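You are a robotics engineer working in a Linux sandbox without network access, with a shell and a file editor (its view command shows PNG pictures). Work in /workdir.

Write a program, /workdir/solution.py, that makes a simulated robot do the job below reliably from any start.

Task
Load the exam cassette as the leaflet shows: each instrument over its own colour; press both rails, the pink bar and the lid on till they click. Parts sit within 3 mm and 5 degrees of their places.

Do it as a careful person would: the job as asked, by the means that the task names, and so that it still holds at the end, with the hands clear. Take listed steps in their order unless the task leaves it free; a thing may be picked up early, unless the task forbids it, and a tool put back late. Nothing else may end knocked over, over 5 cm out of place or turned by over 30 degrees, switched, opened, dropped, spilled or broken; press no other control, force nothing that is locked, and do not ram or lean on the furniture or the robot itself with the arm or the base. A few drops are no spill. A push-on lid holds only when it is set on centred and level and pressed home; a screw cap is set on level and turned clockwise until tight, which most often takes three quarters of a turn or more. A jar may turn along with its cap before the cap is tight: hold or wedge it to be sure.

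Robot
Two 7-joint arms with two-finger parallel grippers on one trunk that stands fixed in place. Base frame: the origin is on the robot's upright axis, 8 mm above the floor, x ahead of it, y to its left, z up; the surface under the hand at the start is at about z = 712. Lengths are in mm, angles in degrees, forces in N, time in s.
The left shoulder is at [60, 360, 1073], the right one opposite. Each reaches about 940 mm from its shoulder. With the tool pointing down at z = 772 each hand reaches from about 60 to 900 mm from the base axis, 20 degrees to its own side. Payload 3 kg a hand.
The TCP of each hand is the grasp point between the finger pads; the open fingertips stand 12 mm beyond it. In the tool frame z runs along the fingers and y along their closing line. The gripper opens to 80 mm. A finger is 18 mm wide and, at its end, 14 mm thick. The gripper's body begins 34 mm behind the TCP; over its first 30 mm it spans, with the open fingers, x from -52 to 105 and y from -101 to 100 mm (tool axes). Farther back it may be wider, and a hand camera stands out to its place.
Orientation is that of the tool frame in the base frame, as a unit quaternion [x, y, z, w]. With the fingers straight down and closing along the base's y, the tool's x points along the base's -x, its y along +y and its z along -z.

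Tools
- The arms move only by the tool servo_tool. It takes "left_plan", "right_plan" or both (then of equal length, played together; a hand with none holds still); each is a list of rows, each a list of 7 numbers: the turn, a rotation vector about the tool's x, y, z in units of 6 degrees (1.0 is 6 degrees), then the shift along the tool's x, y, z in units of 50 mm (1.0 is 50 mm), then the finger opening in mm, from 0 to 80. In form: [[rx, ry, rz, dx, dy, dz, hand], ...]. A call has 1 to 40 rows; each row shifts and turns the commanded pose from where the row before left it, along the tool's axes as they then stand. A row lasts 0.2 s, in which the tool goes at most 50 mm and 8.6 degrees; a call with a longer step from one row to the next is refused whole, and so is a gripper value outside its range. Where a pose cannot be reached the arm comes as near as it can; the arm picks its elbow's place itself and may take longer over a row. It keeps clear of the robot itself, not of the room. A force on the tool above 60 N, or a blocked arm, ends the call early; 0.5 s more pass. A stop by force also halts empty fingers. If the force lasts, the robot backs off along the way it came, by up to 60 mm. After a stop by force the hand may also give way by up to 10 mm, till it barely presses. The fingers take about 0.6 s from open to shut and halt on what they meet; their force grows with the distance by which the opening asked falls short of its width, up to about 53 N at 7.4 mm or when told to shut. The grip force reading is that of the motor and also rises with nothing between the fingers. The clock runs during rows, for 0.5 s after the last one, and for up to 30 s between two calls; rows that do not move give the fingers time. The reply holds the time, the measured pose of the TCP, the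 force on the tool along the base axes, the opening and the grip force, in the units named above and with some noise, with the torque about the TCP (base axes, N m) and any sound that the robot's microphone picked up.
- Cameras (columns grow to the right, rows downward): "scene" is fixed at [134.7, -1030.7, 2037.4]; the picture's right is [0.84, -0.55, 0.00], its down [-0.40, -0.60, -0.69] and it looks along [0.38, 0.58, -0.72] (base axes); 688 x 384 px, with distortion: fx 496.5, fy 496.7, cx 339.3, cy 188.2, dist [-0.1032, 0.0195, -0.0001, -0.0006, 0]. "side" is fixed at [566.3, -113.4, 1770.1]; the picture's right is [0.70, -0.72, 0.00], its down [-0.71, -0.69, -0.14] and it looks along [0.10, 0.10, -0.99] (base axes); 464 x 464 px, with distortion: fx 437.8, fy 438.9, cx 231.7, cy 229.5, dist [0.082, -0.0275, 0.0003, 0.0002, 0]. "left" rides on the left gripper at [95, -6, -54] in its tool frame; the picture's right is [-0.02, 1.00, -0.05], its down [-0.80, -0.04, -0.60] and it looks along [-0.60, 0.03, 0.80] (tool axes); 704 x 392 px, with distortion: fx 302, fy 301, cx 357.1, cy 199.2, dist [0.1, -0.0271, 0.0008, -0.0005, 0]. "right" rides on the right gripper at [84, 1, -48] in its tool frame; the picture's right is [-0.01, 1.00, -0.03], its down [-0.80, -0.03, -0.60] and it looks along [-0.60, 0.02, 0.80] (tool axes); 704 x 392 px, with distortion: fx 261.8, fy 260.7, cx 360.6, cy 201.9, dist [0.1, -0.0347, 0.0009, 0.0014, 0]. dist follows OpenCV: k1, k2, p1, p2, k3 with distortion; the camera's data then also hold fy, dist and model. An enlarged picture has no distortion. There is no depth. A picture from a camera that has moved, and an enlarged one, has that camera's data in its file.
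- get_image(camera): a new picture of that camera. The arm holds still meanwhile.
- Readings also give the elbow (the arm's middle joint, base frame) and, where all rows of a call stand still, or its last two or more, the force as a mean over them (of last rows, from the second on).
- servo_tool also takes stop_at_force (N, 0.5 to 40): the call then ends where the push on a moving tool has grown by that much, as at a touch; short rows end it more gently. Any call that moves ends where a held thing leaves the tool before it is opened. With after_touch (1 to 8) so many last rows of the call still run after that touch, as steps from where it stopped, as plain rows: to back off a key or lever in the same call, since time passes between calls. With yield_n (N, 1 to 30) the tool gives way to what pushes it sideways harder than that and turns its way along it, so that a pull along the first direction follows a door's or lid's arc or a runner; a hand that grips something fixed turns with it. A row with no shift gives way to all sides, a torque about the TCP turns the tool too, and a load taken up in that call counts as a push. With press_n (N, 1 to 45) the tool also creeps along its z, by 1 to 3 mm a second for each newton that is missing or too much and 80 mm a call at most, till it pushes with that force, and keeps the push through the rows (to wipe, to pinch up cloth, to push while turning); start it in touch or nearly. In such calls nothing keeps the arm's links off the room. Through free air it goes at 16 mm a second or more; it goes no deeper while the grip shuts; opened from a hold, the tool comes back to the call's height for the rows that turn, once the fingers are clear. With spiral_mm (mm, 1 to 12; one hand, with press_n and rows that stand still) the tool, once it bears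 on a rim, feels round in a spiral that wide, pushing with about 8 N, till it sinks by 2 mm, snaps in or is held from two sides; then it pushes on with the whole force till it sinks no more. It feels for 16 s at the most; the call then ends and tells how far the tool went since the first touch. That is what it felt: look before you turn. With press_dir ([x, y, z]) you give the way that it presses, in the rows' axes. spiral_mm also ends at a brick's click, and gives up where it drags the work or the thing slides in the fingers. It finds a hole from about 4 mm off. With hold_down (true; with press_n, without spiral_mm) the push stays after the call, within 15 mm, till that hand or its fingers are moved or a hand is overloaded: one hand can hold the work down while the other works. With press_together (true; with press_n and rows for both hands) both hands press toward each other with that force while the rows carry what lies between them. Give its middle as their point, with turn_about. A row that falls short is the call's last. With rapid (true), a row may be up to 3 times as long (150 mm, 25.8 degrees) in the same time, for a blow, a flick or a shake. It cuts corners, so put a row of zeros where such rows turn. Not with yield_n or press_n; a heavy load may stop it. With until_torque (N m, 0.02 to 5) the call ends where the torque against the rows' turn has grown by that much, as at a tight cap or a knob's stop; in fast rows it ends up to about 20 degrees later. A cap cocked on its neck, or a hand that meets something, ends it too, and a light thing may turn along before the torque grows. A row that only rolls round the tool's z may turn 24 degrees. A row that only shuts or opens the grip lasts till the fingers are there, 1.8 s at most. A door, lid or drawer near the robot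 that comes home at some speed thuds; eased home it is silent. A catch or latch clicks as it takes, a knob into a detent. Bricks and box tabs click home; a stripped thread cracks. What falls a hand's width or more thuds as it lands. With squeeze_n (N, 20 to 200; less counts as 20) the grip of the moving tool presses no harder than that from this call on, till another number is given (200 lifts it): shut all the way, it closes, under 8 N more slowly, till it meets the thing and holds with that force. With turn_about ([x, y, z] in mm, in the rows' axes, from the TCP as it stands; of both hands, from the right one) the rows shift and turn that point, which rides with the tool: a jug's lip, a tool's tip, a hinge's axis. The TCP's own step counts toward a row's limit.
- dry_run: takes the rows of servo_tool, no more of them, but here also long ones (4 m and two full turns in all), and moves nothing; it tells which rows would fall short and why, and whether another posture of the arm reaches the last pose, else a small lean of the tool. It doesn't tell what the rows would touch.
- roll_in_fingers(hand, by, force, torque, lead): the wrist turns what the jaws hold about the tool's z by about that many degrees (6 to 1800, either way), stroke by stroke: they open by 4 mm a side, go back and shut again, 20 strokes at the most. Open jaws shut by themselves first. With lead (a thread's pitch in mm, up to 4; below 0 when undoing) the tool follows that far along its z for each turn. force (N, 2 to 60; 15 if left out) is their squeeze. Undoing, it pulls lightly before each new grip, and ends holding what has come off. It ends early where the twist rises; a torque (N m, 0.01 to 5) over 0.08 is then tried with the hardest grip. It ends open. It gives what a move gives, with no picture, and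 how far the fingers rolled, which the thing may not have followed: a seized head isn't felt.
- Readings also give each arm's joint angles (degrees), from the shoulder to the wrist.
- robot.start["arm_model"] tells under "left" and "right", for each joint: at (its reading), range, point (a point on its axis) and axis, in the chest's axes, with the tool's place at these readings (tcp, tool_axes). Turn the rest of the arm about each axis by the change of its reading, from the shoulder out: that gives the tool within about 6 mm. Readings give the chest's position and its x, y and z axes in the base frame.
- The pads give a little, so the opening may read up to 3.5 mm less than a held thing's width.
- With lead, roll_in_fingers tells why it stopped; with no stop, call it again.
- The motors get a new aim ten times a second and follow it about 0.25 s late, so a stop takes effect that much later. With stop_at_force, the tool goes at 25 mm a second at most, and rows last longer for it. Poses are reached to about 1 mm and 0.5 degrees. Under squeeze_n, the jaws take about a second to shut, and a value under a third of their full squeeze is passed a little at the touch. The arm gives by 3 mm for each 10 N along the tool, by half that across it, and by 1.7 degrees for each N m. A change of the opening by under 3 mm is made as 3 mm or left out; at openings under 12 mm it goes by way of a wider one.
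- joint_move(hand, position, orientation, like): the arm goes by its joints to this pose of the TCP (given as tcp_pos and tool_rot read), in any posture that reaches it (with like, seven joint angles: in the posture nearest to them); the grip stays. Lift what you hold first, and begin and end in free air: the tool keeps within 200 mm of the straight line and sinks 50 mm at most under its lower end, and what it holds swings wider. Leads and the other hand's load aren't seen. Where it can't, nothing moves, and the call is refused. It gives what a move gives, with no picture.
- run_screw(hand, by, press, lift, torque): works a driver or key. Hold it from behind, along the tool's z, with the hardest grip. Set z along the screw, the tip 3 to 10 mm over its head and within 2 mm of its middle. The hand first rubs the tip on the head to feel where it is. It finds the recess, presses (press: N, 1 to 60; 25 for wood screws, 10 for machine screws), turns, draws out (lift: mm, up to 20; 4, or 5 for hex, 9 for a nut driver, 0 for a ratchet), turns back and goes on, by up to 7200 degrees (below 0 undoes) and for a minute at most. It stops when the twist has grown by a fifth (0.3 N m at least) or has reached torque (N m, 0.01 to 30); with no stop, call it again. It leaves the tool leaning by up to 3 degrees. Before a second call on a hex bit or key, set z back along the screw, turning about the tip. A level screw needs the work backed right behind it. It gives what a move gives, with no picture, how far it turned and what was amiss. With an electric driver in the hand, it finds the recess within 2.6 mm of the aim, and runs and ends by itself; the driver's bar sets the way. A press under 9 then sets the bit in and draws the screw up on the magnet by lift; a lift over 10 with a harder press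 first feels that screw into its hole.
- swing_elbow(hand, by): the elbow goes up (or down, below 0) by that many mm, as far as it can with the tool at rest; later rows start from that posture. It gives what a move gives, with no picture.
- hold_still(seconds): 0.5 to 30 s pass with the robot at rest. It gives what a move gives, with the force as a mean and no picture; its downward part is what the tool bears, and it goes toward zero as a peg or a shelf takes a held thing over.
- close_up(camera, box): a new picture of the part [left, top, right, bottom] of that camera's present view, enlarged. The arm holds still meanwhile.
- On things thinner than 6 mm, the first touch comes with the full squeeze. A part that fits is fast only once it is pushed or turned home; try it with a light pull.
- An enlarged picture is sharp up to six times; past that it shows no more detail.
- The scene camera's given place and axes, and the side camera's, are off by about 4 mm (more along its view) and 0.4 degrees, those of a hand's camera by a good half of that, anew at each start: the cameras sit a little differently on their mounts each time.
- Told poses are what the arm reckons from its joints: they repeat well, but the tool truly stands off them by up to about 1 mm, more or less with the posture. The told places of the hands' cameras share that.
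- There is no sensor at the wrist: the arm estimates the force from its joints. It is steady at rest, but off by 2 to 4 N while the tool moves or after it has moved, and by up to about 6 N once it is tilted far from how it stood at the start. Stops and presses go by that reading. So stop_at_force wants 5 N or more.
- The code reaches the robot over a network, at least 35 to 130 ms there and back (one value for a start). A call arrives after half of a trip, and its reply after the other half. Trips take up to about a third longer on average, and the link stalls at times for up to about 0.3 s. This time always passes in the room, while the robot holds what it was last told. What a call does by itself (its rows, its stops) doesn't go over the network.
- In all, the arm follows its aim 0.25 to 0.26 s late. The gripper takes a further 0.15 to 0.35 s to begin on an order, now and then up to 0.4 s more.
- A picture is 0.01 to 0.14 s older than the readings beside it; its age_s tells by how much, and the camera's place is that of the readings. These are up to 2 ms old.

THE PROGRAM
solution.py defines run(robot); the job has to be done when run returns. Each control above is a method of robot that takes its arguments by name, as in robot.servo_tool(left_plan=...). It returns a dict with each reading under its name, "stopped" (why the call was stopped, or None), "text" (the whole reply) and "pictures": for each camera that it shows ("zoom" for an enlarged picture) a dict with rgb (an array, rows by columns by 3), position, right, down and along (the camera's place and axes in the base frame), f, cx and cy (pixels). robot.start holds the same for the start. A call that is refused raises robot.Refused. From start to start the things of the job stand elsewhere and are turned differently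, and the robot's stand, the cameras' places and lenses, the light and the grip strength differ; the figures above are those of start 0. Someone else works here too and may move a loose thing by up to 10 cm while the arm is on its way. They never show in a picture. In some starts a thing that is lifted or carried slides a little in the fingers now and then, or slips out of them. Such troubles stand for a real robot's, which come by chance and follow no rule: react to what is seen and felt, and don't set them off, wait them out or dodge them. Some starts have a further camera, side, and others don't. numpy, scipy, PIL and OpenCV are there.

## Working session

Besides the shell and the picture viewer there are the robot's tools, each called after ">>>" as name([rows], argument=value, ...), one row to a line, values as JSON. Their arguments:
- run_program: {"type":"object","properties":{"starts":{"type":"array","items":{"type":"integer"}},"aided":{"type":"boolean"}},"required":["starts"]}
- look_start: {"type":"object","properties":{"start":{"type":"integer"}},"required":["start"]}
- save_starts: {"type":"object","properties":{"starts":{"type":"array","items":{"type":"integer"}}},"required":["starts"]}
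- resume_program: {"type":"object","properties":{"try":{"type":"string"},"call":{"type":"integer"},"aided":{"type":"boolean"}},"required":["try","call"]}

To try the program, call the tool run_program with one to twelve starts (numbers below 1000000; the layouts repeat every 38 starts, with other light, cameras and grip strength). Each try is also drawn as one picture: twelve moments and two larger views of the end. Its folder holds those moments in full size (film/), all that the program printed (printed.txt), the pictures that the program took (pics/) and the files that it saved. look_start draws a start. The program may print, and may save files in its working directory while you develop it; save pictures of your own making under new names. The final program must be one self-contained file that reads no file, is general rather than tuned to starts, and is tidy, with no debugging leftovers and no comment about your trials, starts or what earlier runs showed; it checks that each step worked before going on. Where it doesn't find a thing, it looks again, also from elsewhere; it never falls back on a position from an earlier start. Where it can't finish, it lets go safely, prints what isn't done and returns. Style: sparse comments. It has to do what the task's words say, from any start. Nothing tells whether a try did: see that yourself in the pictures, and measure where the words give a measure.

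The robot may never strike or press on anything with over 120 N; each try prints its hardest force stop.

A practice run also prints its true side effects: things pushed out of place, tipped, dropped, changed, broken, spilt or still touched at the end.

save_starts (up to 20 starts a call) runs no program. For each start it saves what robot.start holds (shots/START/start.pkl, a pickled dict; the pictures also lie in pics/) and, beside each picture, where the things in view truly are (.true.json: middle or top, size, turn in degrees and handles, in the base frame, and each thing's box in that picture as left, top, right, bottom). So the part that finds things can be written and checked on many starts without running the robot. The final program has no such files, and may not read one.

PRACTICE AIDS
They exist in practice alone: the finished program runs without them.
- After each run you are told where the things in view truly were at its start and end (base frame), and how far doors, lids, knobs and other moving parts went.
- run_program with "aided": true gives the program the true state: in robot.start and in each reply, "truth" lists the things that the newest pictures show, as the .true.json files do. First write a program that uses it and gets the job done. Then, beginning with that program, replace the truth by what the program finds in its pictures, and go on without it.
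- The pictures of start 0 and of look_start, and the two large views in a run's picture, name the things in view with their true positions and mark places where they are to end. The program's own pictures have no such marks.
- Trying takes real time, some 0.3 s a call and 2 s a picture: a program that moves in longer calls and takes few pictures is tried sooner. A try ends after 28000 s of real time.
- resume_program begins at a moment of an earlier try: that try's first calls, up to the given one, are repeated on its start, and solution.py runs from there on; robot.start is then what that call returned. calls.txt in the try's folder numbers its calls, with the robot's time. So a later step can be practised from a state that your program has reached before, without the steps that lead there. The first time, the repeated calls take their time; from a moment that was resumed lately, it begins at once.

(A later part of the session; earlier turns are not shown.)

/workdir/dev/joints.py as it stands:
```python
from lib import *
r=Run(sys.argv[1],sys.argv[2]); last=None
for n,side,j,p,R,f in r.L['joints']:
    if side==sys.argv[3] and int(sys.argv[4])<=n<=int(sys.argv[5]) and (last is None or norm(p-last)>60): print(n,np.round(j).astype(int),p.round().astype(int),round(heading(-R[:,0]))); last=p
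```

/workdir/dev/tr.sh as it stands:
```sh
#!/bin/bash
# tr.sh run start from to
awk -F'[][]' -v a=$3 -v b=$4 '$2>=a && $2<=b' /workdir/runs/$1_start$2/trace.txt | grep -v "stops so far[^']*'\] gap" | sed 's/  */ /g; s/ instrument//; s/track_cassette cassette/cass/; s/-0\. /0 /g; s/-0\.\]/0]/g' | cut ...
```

>>> run_program(starts=[51,53,54,57,70,66,46,61], aided=true)

```text
start 51: the program ran to its end; ended at 1353 s after 741 calls; force stops 0; side effects: none; picture: runs/025_start51/film.png
truly, at the start (base frame, mm): mouth mirror middle [784.0, 157.0, 742.0], turned -81.0 degrees; sickle explorer middle [760.0, 246.0, 742.0], turned -81.0 degrees; pocket gauge middle [784.0, 95.0, 742.0], turned -81.0 degrees; gum curette middle [755.0, 277.0, 742.0], turned 99.0 degrees; spoon excavator middle [765.0, 216.0, 742.0], turned -81.0 degrees; amalgam packer middle [779.0, 125.0, 742.0], turned -81.0 degrees; liner applicator middle [750.0, 307.0, 742.0], turned 99.0 degrees; composite paddle middle [769.0, 186.0, 742.0], turned -81.0 degrees; notched rail middle [712.0, -317.0, 738.0], turned -81.0 degrees; notched rail middle [681.0, -373.0, 730.0], turned -80.0 degrees; hold-down bar middle [674.0, -74.0, 734.0], turned 103.0 degrees; slotted cassette lid middle [886.0, -290.0, 742.0], turned -81.0 degrees; exam cassette middle [820.0, -46.0, 747.0], turned -81.0 degrees; cassette set-up board middle [797.0, -50.0, 734.0], turned -81.0 degrees
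truly, at the end (base frame, mm): sickle explorer middle [720.0, -3.0, 745.0], turned -81.0 degrees; gum curette middle [726.0, -47.0, 745.0], turned 99.0 degrees; spoon excavator middle [730.0, -69.0, 745.0], turned -81.0 degrees; amalgam packer middle [734.0, -91.0, 745.0], turned -81.0 degrees; liner applicator middle [738.0, -113.0, 745.0], turned -81.0 degrees; composite paddle middle [739.0, -135.0, 745.0], turned -81.0 degrees; notched rail middle [767.0, -52.0, 742.0], turned 99.0 degrees; notched rail middle [689.0, -64.0, 742.0], turned -81.0 degrees; hold-down bar middle [728.0, -58.0, 757.0], turned 99.0 degrees; slotted cassette lid middle [728.0, -58.0, 771.0], turned -81.0 degrees
[92] Trying again: the left arm fell short.
[193] Trying again: the left arm fell short.
[248] Trying again: the left arm fell short.
[573] Trying again: the lid is no longer where it was.
[733] Stopped: the lid is not to be seen. Not done: putting the cassette back.

start 53: the program ran to its end; ended at 827 s after 490 calls; force stops 0; side effects: none; picture: runs/025_start53/film.png
truly, at the start (base frame, mm): mouth mirror middle [759.0, 240.0, 742.0], turned -80.0 degrees; sickle explorer middle [732.0, 330.0, 742.0], turned -80.0 degrees; pocket gauge middle [760.0, 177.0, 742.0], turned -80.0 degrees; gum curette middle [727.0, 361.0, 742.0], turned 100.0 degrees; spoon excavator middle [738.0, 300.0, 742.0], turned -80.0 degrees; amalgam packer middle [755.0, 208.0, 742.0], turned -80.0 degrees; liner applicator middle [721.0, 392.0, 742.0], turned 100.0 degrees; composite paddle middle [744.0, 269.0, 742.0], turned -80.0 degrees; notched rail middle [695.0, -260.0, 739.0], turned 96.0 degrees; notched rail middle [674.0, -328.0, 733.0], turned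 -86.0 degrees; hold-down bar middle [656.0, 28.0, 735.0], turned 104.0 degrees; slotted cassette lid middle [875.0, -211.0, 743.0], turned -80.0 degrees; cassette set-up board middle [778.0, 30.0, 735.0], turned -80.0 degrees; exam cassette middle [801.0, 35.0, 748.0], turned -80.0 degrees
truly, at the end (base frame, mm): mouth mirror middle [793.0, 114.0, 746.0], turned -80.0 degrees; pocket gauge middle [792.0, 68.0, 746.0], turned -80.0 degrees; gum curette middle [795.0, 45.0, 746.0], turned 100.0 degrees; spoon excavator middle [799.0, 23.0, 746.0], turned -80.0 degrees; amalgam packer middle [804.0, 1.0, 746.0], turned -80.0 degrees; liner applicator middle [807.0, -22.0, 746.0], turned 100.0 degrees; composite paddle middle [811.0, -44.0, 746.0], turned -80.0 degrees; notched rail middle [757.0, 27.0, 742.0], turned 100.0 degrees; notched rail middle [836.0, 41.0, 742.0], turned -80.0 degrees; slotted cassette lid middle [797.0, 34.0, 772.0], turned -80.0 degrees
[383] Trying again: the pink bar slipped out.
[484] The cassette is loaded and closed.

start 54: the program ran to its end; ended at 820 s after 480 calls; force stops 0; side effects: none; picture: runs/025_start54/film.png
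truly, at the start (base frame, mm): mouth mirror middle [796.0, 153.0, 741.0], turned -85.0 degrees; sickle explorer middle [774.0, 279.0, 741.0], turned 95.0 degrees; pocket gauge middle [791.0, 89.0, 741.0], turned -85.0 degrees; gum curette middle [777.0, 247.0, 741.0], turned 95.0 degrees; spoon excavator middle [780.0, 215.0, 741.0], turned -85.0 degrees; amalgam packer middle [788.0, 120.0, 741.0], turned -85.0 degrees; liner applicator middle [771.0, 311.0, 741.0], turned 95.0 degrees; composite paddle middle [783.0, 184.0, 741.0], turned -85.0 degrees; notched rail middle [659.0, -387.0, 732.0], turned 78.0 degrees; notched rail middle [735.0, -330.0, 737.0], turned -85.0 degrees; hold-down bar middle [660.0, 85.0, 733.0], turned -79.0 degrees; slotted cassette lid middle [872.0, -317.0, 741.0], turned -85.0 degrees; cassette set-up board middle [795.0, -63.0, 733.0], turned -85.0 degrees; exam cassette middle [819.0, -61.0, 746.0], turned -85.0 degrees
truly, at the end (base frame, mm): sickle explorer middle [812.0, -2.0, 745.0], turned 95.0 degrees; pocket gauge middle [814.0, -25.0, 745.0], turned -85.0 degrees; gum curette middle [817.0, -48.0, 745.0], turned 96.0 degrees; spoon excavator middle [818.0, -71.0, 745.0], turned -84.0 degrees; amalgam packer middle [822.0, -94.0, 745.0], turned -85.0 degrees; liner applicator middle [824.0, -118.0, 745.0], turned -85.0 degrees; composite paddle middle [825.0, -140.0, 745.0], turned -85.0 degrees; notched rail middle [777.0, -64.0, 741.0], turned 96.0 degrees; notched rail middle [858.0, -56.0, 741.0], turned -85.0 degrees; slotted cassette lid middle [818.0, -60.0, 771.0], turned 95.0 degrees
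[474] The cassette is loaded and closed.

start 57: the program ran to its end; ended at 729 s after 446 calls; force stops 0; side effects: none; picture: runs/025_start57/film.png
truly, at the start (base frame, mm): mouth mirror middle [768.0, 184.0, 737.0], turned -83.0 degrees; sickle explorer middle [745.0, 280.0, 737.0], turned 97.0 degrees; pocket gauge middle [766.0, 117.0, 737.0], turned -83.0 degrees; gum curette middle [740.0, 312.0, 737.0], turned -83.0 degrees; spoon excavator middle [749.0, 247.0, 737.0], turned -83.0 degrees; amalgam packer middle [762.0, 150.0, 737.0], turned -83.0 degrees; liner applicator middle [736.0, 344.0, 737.0], turned -83.0 degrees; composite paddle middle [753.0, 215.0, 737.0], turned -83.0 degrees; notched rail middle [638.0, -338.0, 725.0], turned -84.0 degrees; notched rail middle [726.0, -314.0, 733.0], turned -83.0 degrees; hold-down bar middle [630.0, 15.0, 729.0], turned 88.0 degrees; slotted cassette lid middle [865.0, -296.0, 737.0], turned -83.0 degrees; cassette set-up board middle [776.0, -38.0, 729.0], turned -83.0 degrees; exam cassette middle [801.0, -34.0, 742.0], turned -83.0 degrees
truly, at the end (base frame, mm): mouth mirror middle [799.0, 50.0, 741.0], turned -82.0 degrees; sickle explorer middle [792.0, 25.0, 741.0], turned 98.0 degrees; pocket gauge middle [795.0, 1.0, 741.0], turned -82.0 degrees; gum curette middle [796.0, -23.0, 741.0], turned -82.0 degrees; spoon excavator middle [801.0, -46.0, 741.0], turned -82.0 degrees; amalgam packer middle [804.0, -70.0, 741.0], turned -82.0 degrees; liner applicator middle [808.0, -93.0, 741.0], turned -82.0 degrees; composite paddle middle [811.0, -117.0, 741.0], turned 97.0 degrees; notched rail middle [758.0, -40.0, 737.0], turned -82.0 degrees; notched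 rail middle [841.0, -28.0, 737.0], turned -82.0 degrees; hold-down bar middle [800.0, -34.0, 753.0], turned 98.0 degrees; slotted cassette lid middle [800.0, -34.0, 768.0], turned 98.0 degrees
[440] The cassette is loaded and closed.

start 70: the program ran to its end; ended at 735 s after 447 calls; force stops 0; side effects: none; picture: runs/025_start70/film.png
truly, at the start (base frame, mm): mouth mirror middle [740.0, 247.0, 746.0], turned -79.0 degrees; sickle explorer middle [712.0, 338.0, 746.0], turned -79.0 degrees; pocket gauge middle [742.0, 183.0, 746.0], turned -79.0 degrees; gum curette middle [700.0, 400.0, 746.0], turned 101.0 degrees; spoon excavator middle [718.0, 307.0, 746.0], turned -79.0 degrees; amalgam packer middle [736.0, 214.0, 746.0], turned -79.0 degrees; liner applicator middle [706.0, 369.0, 746.0], turned 101.0 degrees; composite paddle middle [724.0, 276.0, 746.0], turned -79.0 degrees; notched rail middle [677.0, -248.0, 742.0], turned 96.0 degrees; notched rail middle [649.0, -288.0, 736.0], turned -88.0 degrees; hold-down bar middle [617.0, -6.0, 738.0], turned 107.0 degrees; slotted cassette lid middle [861.0, -210.0, 747.0], turned -79.0 degrees; exam cassette middle [784.0, 39.0, 751.0], turned -79.0 degrees; cassette set-up board middle [761.0, 34.0, 738.0], turned -79.0 degrees
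truly, at the end (base frame, mm): mouth mirror middle [778.0, 121.0, 750.0], turned -79.0 degrees; sickle explorer middle [773.0, 96.0, 750.0], turned -79.0 degrees; pocket gauge middle [777.0, 73.0, 750.0], turned -78.0 degrees; gum curette middle [782.0, 51.0, 750.0], turned 102.0 degrees; spoon excavator middle [786.0, 28.0, 750.0], turned -78.0 degrees; amalgam packer middle [790.0, 6.0, 750.0], turned -79.0 degrees; liner applicator middle [794.0, -17.0, 750.0], turned 102.0 degrees; composite paddle middle [798.0, -40.0, 750.0], turned -79.0 degrees; notched rail middle [744.0, 32.0, 746.0], turned 101.0 degrees; notched rail middle [824.0, 48.0, 746.0], turned -79.0 degrees; slotted cassette lid middle [784.0, 40.0, 776.0], turned 101.0 degrees
[441] The cassette is loaded and closed.

start 66: the program ran to its end; ended at 179 s after 108 calls; force stops 2, the hardest at 73 N; side effects: ic rail0 on the floor; picture: runs/025_start66/film.png
truly, at the start (base frame, mm): mouth mirror middle [756.0, 305.0, 733.0], turned -79.0 degrees; sickle explorer middle [726.0, 400.0, 733.0], turned 101.0 degrees; pocket gauge middle [757.0, 238.0, 733.0], turned -79.0 degrees; gum curette middle [714.0, 465.0, 733.0], turned 101.0 degrees; spoon excavator middle [733.0, 368.0, 733.0], turned -79.0 degrees; amalgam packer middle [751.0, 271.0, 733.0], turned -79.0 degrees; liner applicator middle [720.0, 433.0, 733.0], turned 101.0 degrees; composite paddle middle [739.0, 336.0, 733.0], turned -79.0 degrees; notched rail middle [630.0, 33.0, 726.0], turned -86.0 degrees; notched rail middle [742.0, -198.0, 729.0], turned -79.0 degrees; hold-down bar middle [684.0, -253.0, 725.0], turned 97.0 degrees; slotted cassette lid middle [881.0, -171.0, 734.0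], turned -79.0 degrees; exam cassette middle [801.0, 88.0, 739.0], turned -79.0 degrees; cassette set-up board middle [777.0, 83.0, 725.0], turned -79.0 degrees
truly, at the end (base frame, mm): mouth mirror middle [756.0, 305.0, 733.0], turned -79.0 degrees; sickle explorer middle [726.0, 400.0, 733.0], turned 101.0 degrees; pocket gauge middle [757.0, 238.0, 733.0], turned -79.0 degrees; gum curette middle [714.0, 465.0, 733.0], turned 101.0 degrees; spoon excavator middle [733.0, 368.0, 733.0], turned -79.0 degrees; amalgam packer middle [751.0, 271.0, 733.0], turned -79.0 degrees; liner applicator middle [720.0, 433.0, 733.0], turned 101.0 degrees; composite paddle middle [739.0, 336.0, 733.0], turned -79.0 degrees; notched rail middle [-38.0, -346.0, 1.0], turned -15.0 degrees; notched rail middle [742.0, -198.0, 729.0], turned -79.0 degrees; hold-down bar middle [684.0, -253.0, 725.0], turned 97.0 degrees; slotted cassette lid middle [881.0, -171.0, 734.0], turned -79.0 degrees
[67] Trying again: the right arm fell short.
[74] Trying again: the right arm fell short.
[77] Trying again: the right arm fell short.
[80] Trying again: the right arm fell short.
[83] Trying again: the right arm fell short.
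[86] Trying again: the right arm fell short.
[89] Trying again: the right arm fell short.
[92] Trying again: the right arm fell short.
[95] Trying again: the right arm fell short.
[98] Trying again: the right arm fell short.
[100] Stopped: a step kept failing. Not done: rail, rail, red instrument, orange instrument, yellow instrument, green instrument, blue instrument, purple instrument, black instrument, white instrument, pink bar, lid.

start 46: the program ran to its end; ended at 788 s after 457 calls; force stops 0; side effects: none; picture: runs/025_start46/film.png
truly, at the start (base frame, mm): mouth mirror middle [779.0, 159.0, 744.0], turned -83.0 degrees; sickle explorer middle [756.0, 251.0, 744.0], turned -83.0 degrees; pocket gauge middle [776.0, 95.0, 744.0], turned -83.0 degrees; gum curette middle [748.0, 313.0, 744.0], turned 97.0 degrees; spoon excavator middle [760.0, 220.0, 744.0], turned -83.0 degrees; amalgam packer middle [772.0, 127.0, 744.0], turned -83.0 degrees; liner applicator middle [752.0, 282.0, 744.0], turned 97.0 degrees; composite paddle middle [764.0, 189.0, 744.0], turned -83.0 degrees; notched rail middle [647.0, -351.0, 729.0], turned -86.0 degrees; notched rail middle [737.0, -319.0, 740.0], turned -83.0 degrees; hold-down bar middle [653.0, -54.0, 736.0], turned 89.0 degrees; slotted cassette lid middle [871.0, -302.0, 744.0], turned -83.0 degrees; cassette set-up board middle [786.0, -54.0, 736.0], turned -83.0 degrees; exam cassette middle [810.0, -50.0, 749.0], turned -83.0 degrees
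truly, at the end (base frame, mm): sickle explorer middle [804.0, 5.0, 747.0], turned -83.0 degrees; gum curette middle [810.0, -41.0, 747.0], turned 97.0 degrees; spoon excavator middle [813.0, -64.0, 747.0], turned -83.0 degrees; amalgam packer middle [816.0, -86.0, 747.0], turned -83.0 degrees; liner applicator middle [818.0, -109.0, 747.0], turned -83.0 degrees; composite paddle middle [820.0, -131.0, 747.0], turned 97.0 degrees; notched rail middle [771.0, -57.0, 744.0], turned -83.0 degrees; notched rail middle [851.0, -47.0, 744.0], turned -83.0 degrees; hold-down bar middle [811.0, -52.0, 759.0], turned 97.0 degrees; slotted cassette lid middle [811.0, -52.0, 774.0], turned 97.0 degrees
[50] Trying again: the pink bar slipped out.
[451] The cassette is loaded and closed.

start 61: the program ran to its end; ended at 843 s after 503 calls; force stops 0; side effects: none; picture: runs/025_start61/film.png
truly, at the start (base frame, mm): mouth mirror middle [828.0, 134.0, 748.0], turned -102.0 degrees; sickle explorer middle [838.0, 228.0, 748.0], turned -102.0 degrees; pocket gauge middle [804.0, 75.0, 748.0], turned -102.0 degrees; gum curette middle [851.0, 290.0, 748.0], turned 78.0 degrees; spoon excavator middle [831.0, 198.0, 748.0], turned -102.0 degrees; amalgam packer middle [811.0, 106.0, 748.0], turned -102.0 degrees; liner applicator middle [844.0, 259.0, 748.0], turned 78.0 degrees; composite paddle middle [824.0, 167.0, 748.0], turned -102.0 degrees; notched rail middle [567.0, -303.0, 745.0], turned 75.0 degrees; notched rail middle [530.0, -283.0, 734.0], turned 69.0 degrees; hold-down bar middle [665.0, 42.0, 741.0], turned -106.0 degrees; slotted cassette lid middle [760.0, -330.0, 749.0], turned -102.0 degrees; exam cassette middle [787.0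, -73.0, 754.0], turned -102.0 degrees; cassette set-up board middle [764.0, -68.0, 741.0], turned -102.0 degrees
truly, at the end (base frame, mm): mouth mirror middle [813.0, 3.0, 752.0], turned 167.0 degrees; pocket gauge middle [791.0, -38.0, 752.0], turned -102.0 degrees; gum curette middle [788.0, -61.0, 752.0], turned 78.0 degrees; spoon excavator middle [783.0, -84.0, 752.0], turned -102.0 degrees; amalgam packer middle [777.0, -105.0, 752.0], turned -103.0 degrees; liner applicator middle [772.0, -128.0, 752.0], turned 78.0 degrees; composite paddle middle [769.0, -151.0, 752.0], turned -102.0 degrees; notched rail middle [746.0, -64.0, 748.0], turned 78.0 degrees; notched rail middle [825.0, -81.0, 748.0], turned 78.0 degrees; hold-down bar middle [785.0, -72.0, 764.0], turned -102.0 degrees; slotted cassette lid middle [785.0, -72.0, 778.0], turned 78.0 degrees
[406] Trying again: the pink bar slipped out.
[497] The cassette is loaded and closed.
```

```bash
cd /workdir; dev/tr.sh 025 66 40 80 260 | grep -v "cass \["; echo; dev/tr.sh 025 51 0 900 250 | grep -B1 -A0 "##" | cut -c1-250;  grep -h SCORE runs/025*/trace.txt; python3 dev/joints.py 025 66 right 58 80
```

```text
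[46] fit inspect rail [44, 46] 0.95 x6 [ 2.3 0.9 -3.9] [-88.6 -0.9 1.1]
[46] turn_up rail
[46] pick rail [ 20.8 -178.3 5.5] yaw 173 tilt 89 cost 0.6 left lean 0 yaw -86 at [-71.7 0. 8.2]
[48] fit pick rail [48] 1.00 x1 [ 0.1 0 -0.4] [0 0.1 0 ]
[50] feel left pick -0.2 [ 0.9 -0.2 -0.2]
[51] fingers left 0 18.4 [ 0. 0 0.1] [0. 0. 0.]
[53] fit check_hold rail [53] 0.88 x1 [-0.5 0.1 -0.1] [-0.7 0.2 0.1]
[58] fit check_hold rail [57, 58] 0.75 x1 [0. 0.6 0.7] [-0.7 0.2 -0.3]
[60] feel right turn_up -0.6 [-0.9 0. 0. ]
[61] fingers right 0 11.6 [ 0.1 0.1 -0.1] [ 0. -0.1 0 ]
[62] fingers left 45 45.2 [0 -0.2 0.1] [ 0.1 0 0 ]
[67] text right ['stops so far: 1, the hardest at 73 N', 'stopped in row 28 (right hand): the force on the tool passed its limit at 73 N (the readings are from after the stop); the commanded pose is now the measured one'] gap 11.6
[67] ## Trying again: the right arm fell short.
[68] text right ['stops so far: 2, the hardest at 73 N', 'stopped in row 13 (right hand): the force on the tool passed its limit at 60 N (the readings are from after the stop); the commanded pose is now the measured one'] gap 11.6
[69] feel right free_hands 91.0 STOP [ 0.1 0.5 91. ]
[69] let_go rail [ 20.5 -176.4 90.5] yaw 173 tilt 89
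[70] fingers right 21.6 21.8 [ 0.3 0. -0.1] [ 0.1 0. -0.1]
[74] ## Trying again: the right arm fell short.
[77] ## Trying again: the right arm fell short.
[80] ## Trying again: the right arm fell short.

[92] text left ['left hand out of reach, approached as far as the arm can: row 23 (row 23: joint 2 at its end (1 is at the shoulder); short by 13.0 mm and 4.0 degrees)'] gap 10.2
[92] ## Trying again: the left arm fell short.
--
[193] text left ['left hand out of reach, approached as far as the arm can: row 31 (row 31: joint 2 at its end (1 is at the shoulder); short by 5.0 mm and 0.0 degrees)'] gap 10.2
[193] ## Trying again: the left arm fell short.
--
[248] text left ['left hand out of reach, approached as far as the arm can: row 32 (row 32: joint 2 at its end (1 is at the shoulder); short by 14.0 mm and 0.0 degrees)'] gap 10.2
[248] ## Trying again: the left arm fell short.
--
[573] fit pick lid [573] 0.13 x1 [-1.5 -0.5 0. ] [0 0. 1.6]
[573] ## Trying again: the lid is no longer where it was.
--
[733] fit inspect lid [731, 733] 0.13 x1 [-2.6 1. -5.4] [ 3.5 -4. -1.2]
[733] ## Stopped: the lid is not to be seen. Not done: putting the cassette back.
[453] SCORE (1.2, 0, 'paddle') (1.1, 0, 'excavator') yaw 0 unseen 0 home [1.7 1.1]
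[737] SCORE (1.3, 0, 'paddle') (1.3, 0, 'applicator') yaw 1 unseen 0 home [ -2.8 -91.8]
[486] SCORE (1.2, 0, 'packer') (1.0, 0, 'gauge') yaw 0 unseen 0 home [-0.5 -3.5]
[476] SCORE (1.4, 0, 'packer') (1.3, 1, 'excavator') yaw 1 unseen 0 home [-0.3 -1.5]
[442] SCORE (2.5, 0, 'curette') (1.2, 0, 'packer') yaw 1 unseen 0 home [ 0.  -0.8]
[499] SCORE (2.5, 1, 'mirror') (1.3, 0, 'gauge') yaw 1 unseen 0 home [ 0.  -2.3]
[104] SCORE (685.2, 0, 'applicator') (646.2, 0, 'curette') yaw 4 unseen 0 home [269.5  30.5]
[443] SCORE (1.7, 0, 'paddle') (1.2, 1, 'applicator') yaw 1 unseen 0 home [-1.3  0.3]
pictures 28 shots 24
59 [   2   47   24   92   45   37 -197] [712 -26 855] 179
67 [   5   52   34  120 -160   86   60] [624 -13 810] 95
72 [  10   40   30  123 -152   80   64] [627 -14 872] 94
74 [  59   17  -74  133 -138  -33  118] [ 480 -374  933] 17
```

View /workdir/runs/025_start66/film.png

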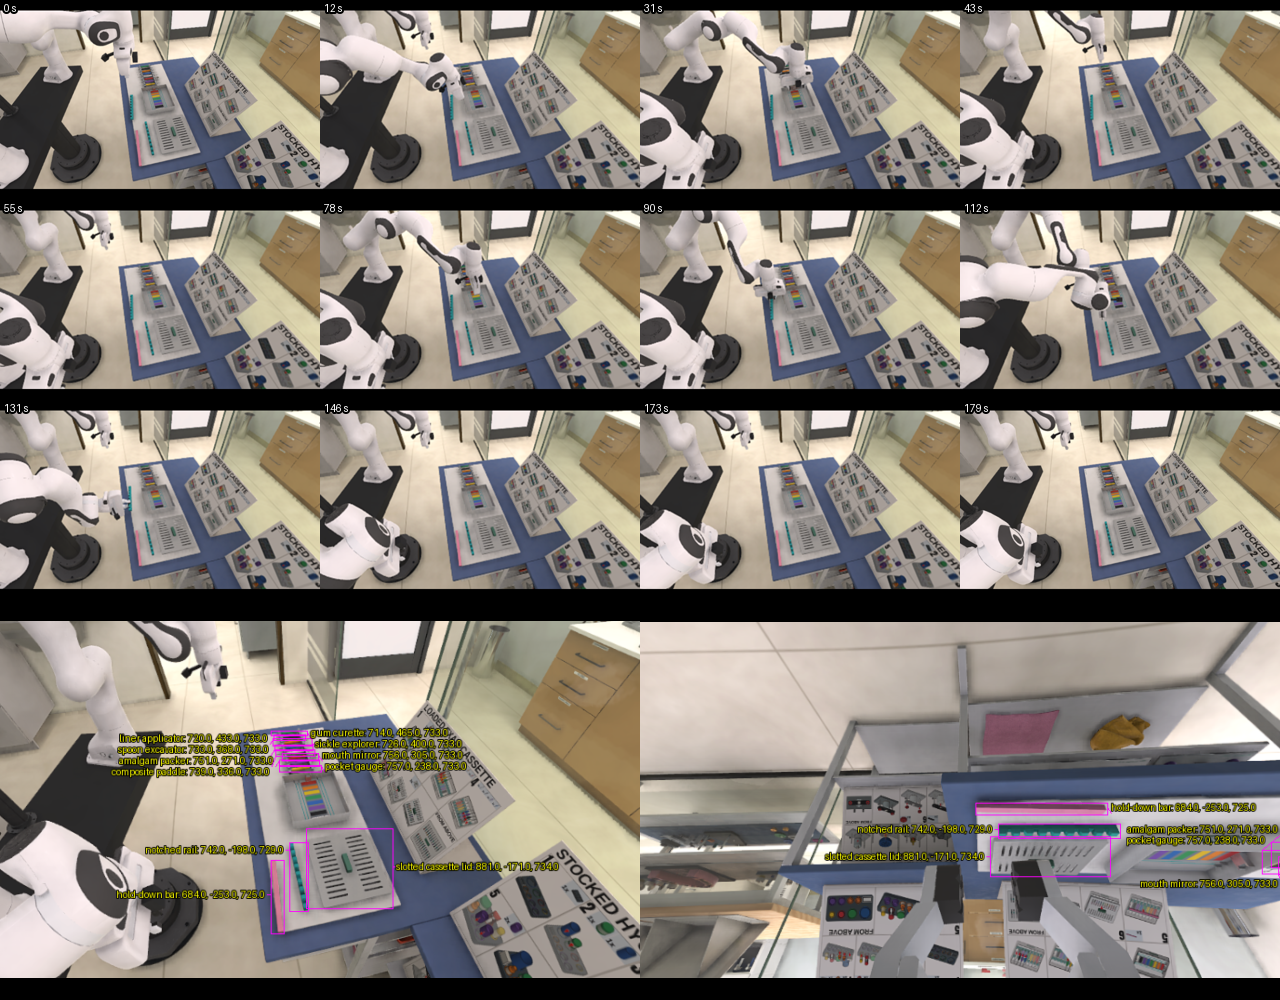

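```bash
cd /workdir; cat src/c_arm.py
```

```text
# ---------------------------------------------------------------- arms

TIP = 12.2
FACING_DOWN = turn(X * 180)
HAND = [((-32, -101, -110), (32, 101, -34)), ((-52, -25, -110), (112, 25, -34))]
HAND_CORNERS = np.vstack([grid(*zip(*block)) for block in HAND])


class Stuck(Exception):
    pass


class Mishap(Exception):
    """A step went wrong in a way that calls for another look and another try."""


def aim(yaw, direction=-Z):
    """Tool axes with the fingers along direction; at yaw 0 the camera is on the robot's side."""
    return turn(swing(-Z, unit(direction))) @ turn(Z * (yaw + 180)) @ FACING_DOWN


def clearance(tool, points, opening=None):
    """About how far the hand, with its fingers if an opening is given, stays from the nearest of the points."""
    points = tool.local(points)
    points[:, 1] = abs(points[:, 1])
    blocks = [box(*block) for block in HAND] + (finger(opening) if opening else [])
    return min((points @ block[:, :3].T - block[:, 3]).max(1).min() for block in blocks)


class Arm:
    STRETCH = 712
    WRIST_BACK, WRIST_ASIDE = 207, 88
    STRONGEST_PRESS, GIVE = 45, 0.3
    UPRIGHT = [0, -15, 0, 150, 0, 40, 0]

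    def __init__(self, robot, side):
        self.robot, self.side = robot, side
        self.sign = 1 if side == "left" else -1
        self.shoulder = vec(*robot.start["chest position"]) + robot.start["arm_model"][side]["point"][0]
        self.rest = Pose((450, 450 * self.sign, 950), aim(0))
        self.opening, self.load, self.hold, self.clicked = 80, None, None, False
        self.read(robot.start)
        self.camera = Camera(robot, side, self.pose)

    def read(self, reply):
        side = self.side
        self.pose = Pose(reply[side + "_tcp_pos"], Rotation.from_quat(reply[side + "_tool_rot"]).as_matrix())
        self.gap, self.stopped = reply[side + "_finger_gap"], reply["stopped"]
        self.wound_up = max(abs(angle) for angle in reply[side + "_joint angles"][0:3:2]) > 100
        for sound in re.findall("snap|click|pop", "".join(re.findall("heard:.*", reply["text"]))):
            self.clicked = sound != "pop"

    def shoot(self, points=None):
        return self.camera.shoot(self.pose, self.gap, points)

    def outward(self, p):
        return unit(flat(p - self.shoulder))

    def twist(self, pose):
        """The lean of the tool, its yaw within the wrist's range, and how far that is from mid-range."""
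        lean = swing(-Z, pose.z)
        middle = heading(self.outward(pose.p - pose.z * self.WRIST_BACK)) - 45 * self.sign
        off = wrap(heading(-turn(-lean) @ pose.x) - middle)
        return lean, middle + off, abs(off)

    def strain(self, pose):
        """How awkward a tool pose is for this arm; infinite if it is out of reach."""
        to_shoulder = pose.local(self.shoulder) + Z * self.WRIST_BACK
        slack = self.STRETCH - np.hypot(to_shoulder[2], norm(to_shoulder[:2]) - self.WRIST_ASIDE)
        twist = self.twist(pose)[2] if slack > 0 else 180
        return max(0, 1 - slack / 16) * 3 + (twist / 150) ** 4 if twist < 152 else np.inf

    def view_pose(self, target, distance, yaw, floor, lean=0):
        """The least awkward tool pose whose camera sees target, with its strain."""
        sight = self.camera.mount.p + distance * turn(-Y * 31) @ Z
        options = []
        for extra in range(0, 50, 5):
            R = aim(yaw, self.outward(target) * np.tan(np.radians(lean + extra)) - Z)
            pose = self.raised(Pose(target - R @ sight, R), floor)
            options.append((self.strain(pose) + extra / 10, pose))
        return min(options, key=first)

    def raised(self, pose, floor):
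        outline = [HAND_CORNERS, grid((-9, 9), (-self.opening / 2 - 15, self.opening / 2 + 15), [TIP])]
        if self.load:
            outline.append(self.hold(self.load.hull))
        return pose + Z * max(0, floor - pose(np.vstack(outline))[:, 2].min())

    def path(self, a, b, step):
        (lean0, yaw0, _), (lean1, yaw1, _) = self.twist(a), self.twist(b)
        count = int(max(norm(b.p - a.p) / step, np.hypot(norm(lean1 - lean0), yaw1 - yaw0) / 6.5)) + 1
        return [Pose(a.p + t * (b.p - a.p), turn(lean0 + t * (lean1 - lean0)) @ aim(yaw0 + t * (yaw1 - yaw0)))
                for t in np.arange(1, count + 1) / count]

    def follow(self, poses, **options):
        steps = [a.inv() * b for a, b in zip([self.pose, *poses], poses)]
        rows = [[float(v) for v in (*turn_of(step.R) / 6, *step.p / 50, self.opening)] for step in steps]
        for start in range(0, len(rows), 40):
            self.read(self.robot.servo_tool(**{self.side + "_plan": rows[start:start + 40]}, **options))
            if self.stopped:
                break
        if self.load and (self.gap < 4 or "left the tool" in (self.stopped or "")):
            part, self.load = self.load, None
            part.pose = level((*(self.pose * self.hold).p[:2], part.pose.p[2]), heading((self.pose * self.hold).x))
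            raise Mishap(f"the {part.name} slipped out")

    def move(self, pose, step=15):
        self.follow(self.path(self.pose, pose, step) + [pose])

    def travel(self, pose, floor):
        """Goes to pose, with the hand and its load above floor on the way."""
        up, over = self.raised(self.pose, floor), self.raised(pose, floor)
        across = [self.raised(p, floor) for p in self.path(up, over, 25 if self.load else 36)]
        self.follow(self.path(self.pose, up, 15) + [up] + across + self.path(over, pose, 15) + [pose])
        if self.stopped or norm(self.pose.p - pose.p) > 8:
            raise Mishap(f"the {self.side} arm fell short")

    def park(self, floor):
        """Goes out of the other arm's way and brings the elbow back upright."""
        self.travel(self.rest, floor)
        with contextlib.suppress(self.robot.Refused):
            self.read(self.robot.joint_move(hand=self.side, position=self.rest.p.tolist(), like=self.UPRIGHT,
                                            orientation=Rotation.from_matrix(self.rest.R).as_quat().tolist()))

    def settle(self, pose, within=0.4):
        """Homes in on pose. The arm ignores tiny steps, so each correction goes by way of a larger one."""
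        for attempt in range(16):
            shift, degrees = pose.p - self.pose.p, turn_of(pose.R @ self.pose.R.T)
            askew = abs(degrees[2]) > within or norm(degrees) > 0.6
            if attempt and not askew and abs(shift @ pose.y) < within and norm(shift) < 0.8:
                return
            gain = 1 if attempt < 2 else 0.4
            goal = self.pose.turned(degrees * gain * askew) + shift * gain
            self.follow([goal.turned(Z * 1.4 * askew) + Z * (3 + max(0, -shift[2])), goal, goal, goal])

    def feel(self, pose, step=5):
        """Goes toward pose until something pushes back; tells how far from it the tool ends."""
        way = unit(pose.p - self.pose.p)
        self.follow(self.path(self.pose, pose, step), stop_at_force=7)
        return (pose.p - self.pose.p) @ way

    def press(self, force):
        """Pushes down. The arm bends outward under load, so the push is aimed inward to come out straight."""
        way = unit(-Z - 0.3 * self.outward(self.pose.p))
        if force > self.STRONGEST_PRESS:
            self.follow([self.pose + way * (force - self.STRONGEST_PRESS) * self.GIVE * t for t in (0.3, 0.6, 1, 1, 1, 1)])
        else:
            self.follow([self.pose] * 10, press_n=force, press_dir=(way @ self.pose.R).tolist())

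    def fingers(self, opening, squeeze=200):
        self.opening, self.load = min(opening, 80), None
        self.follow([self.pose] * 3, squeeze_n=squeeze)
```

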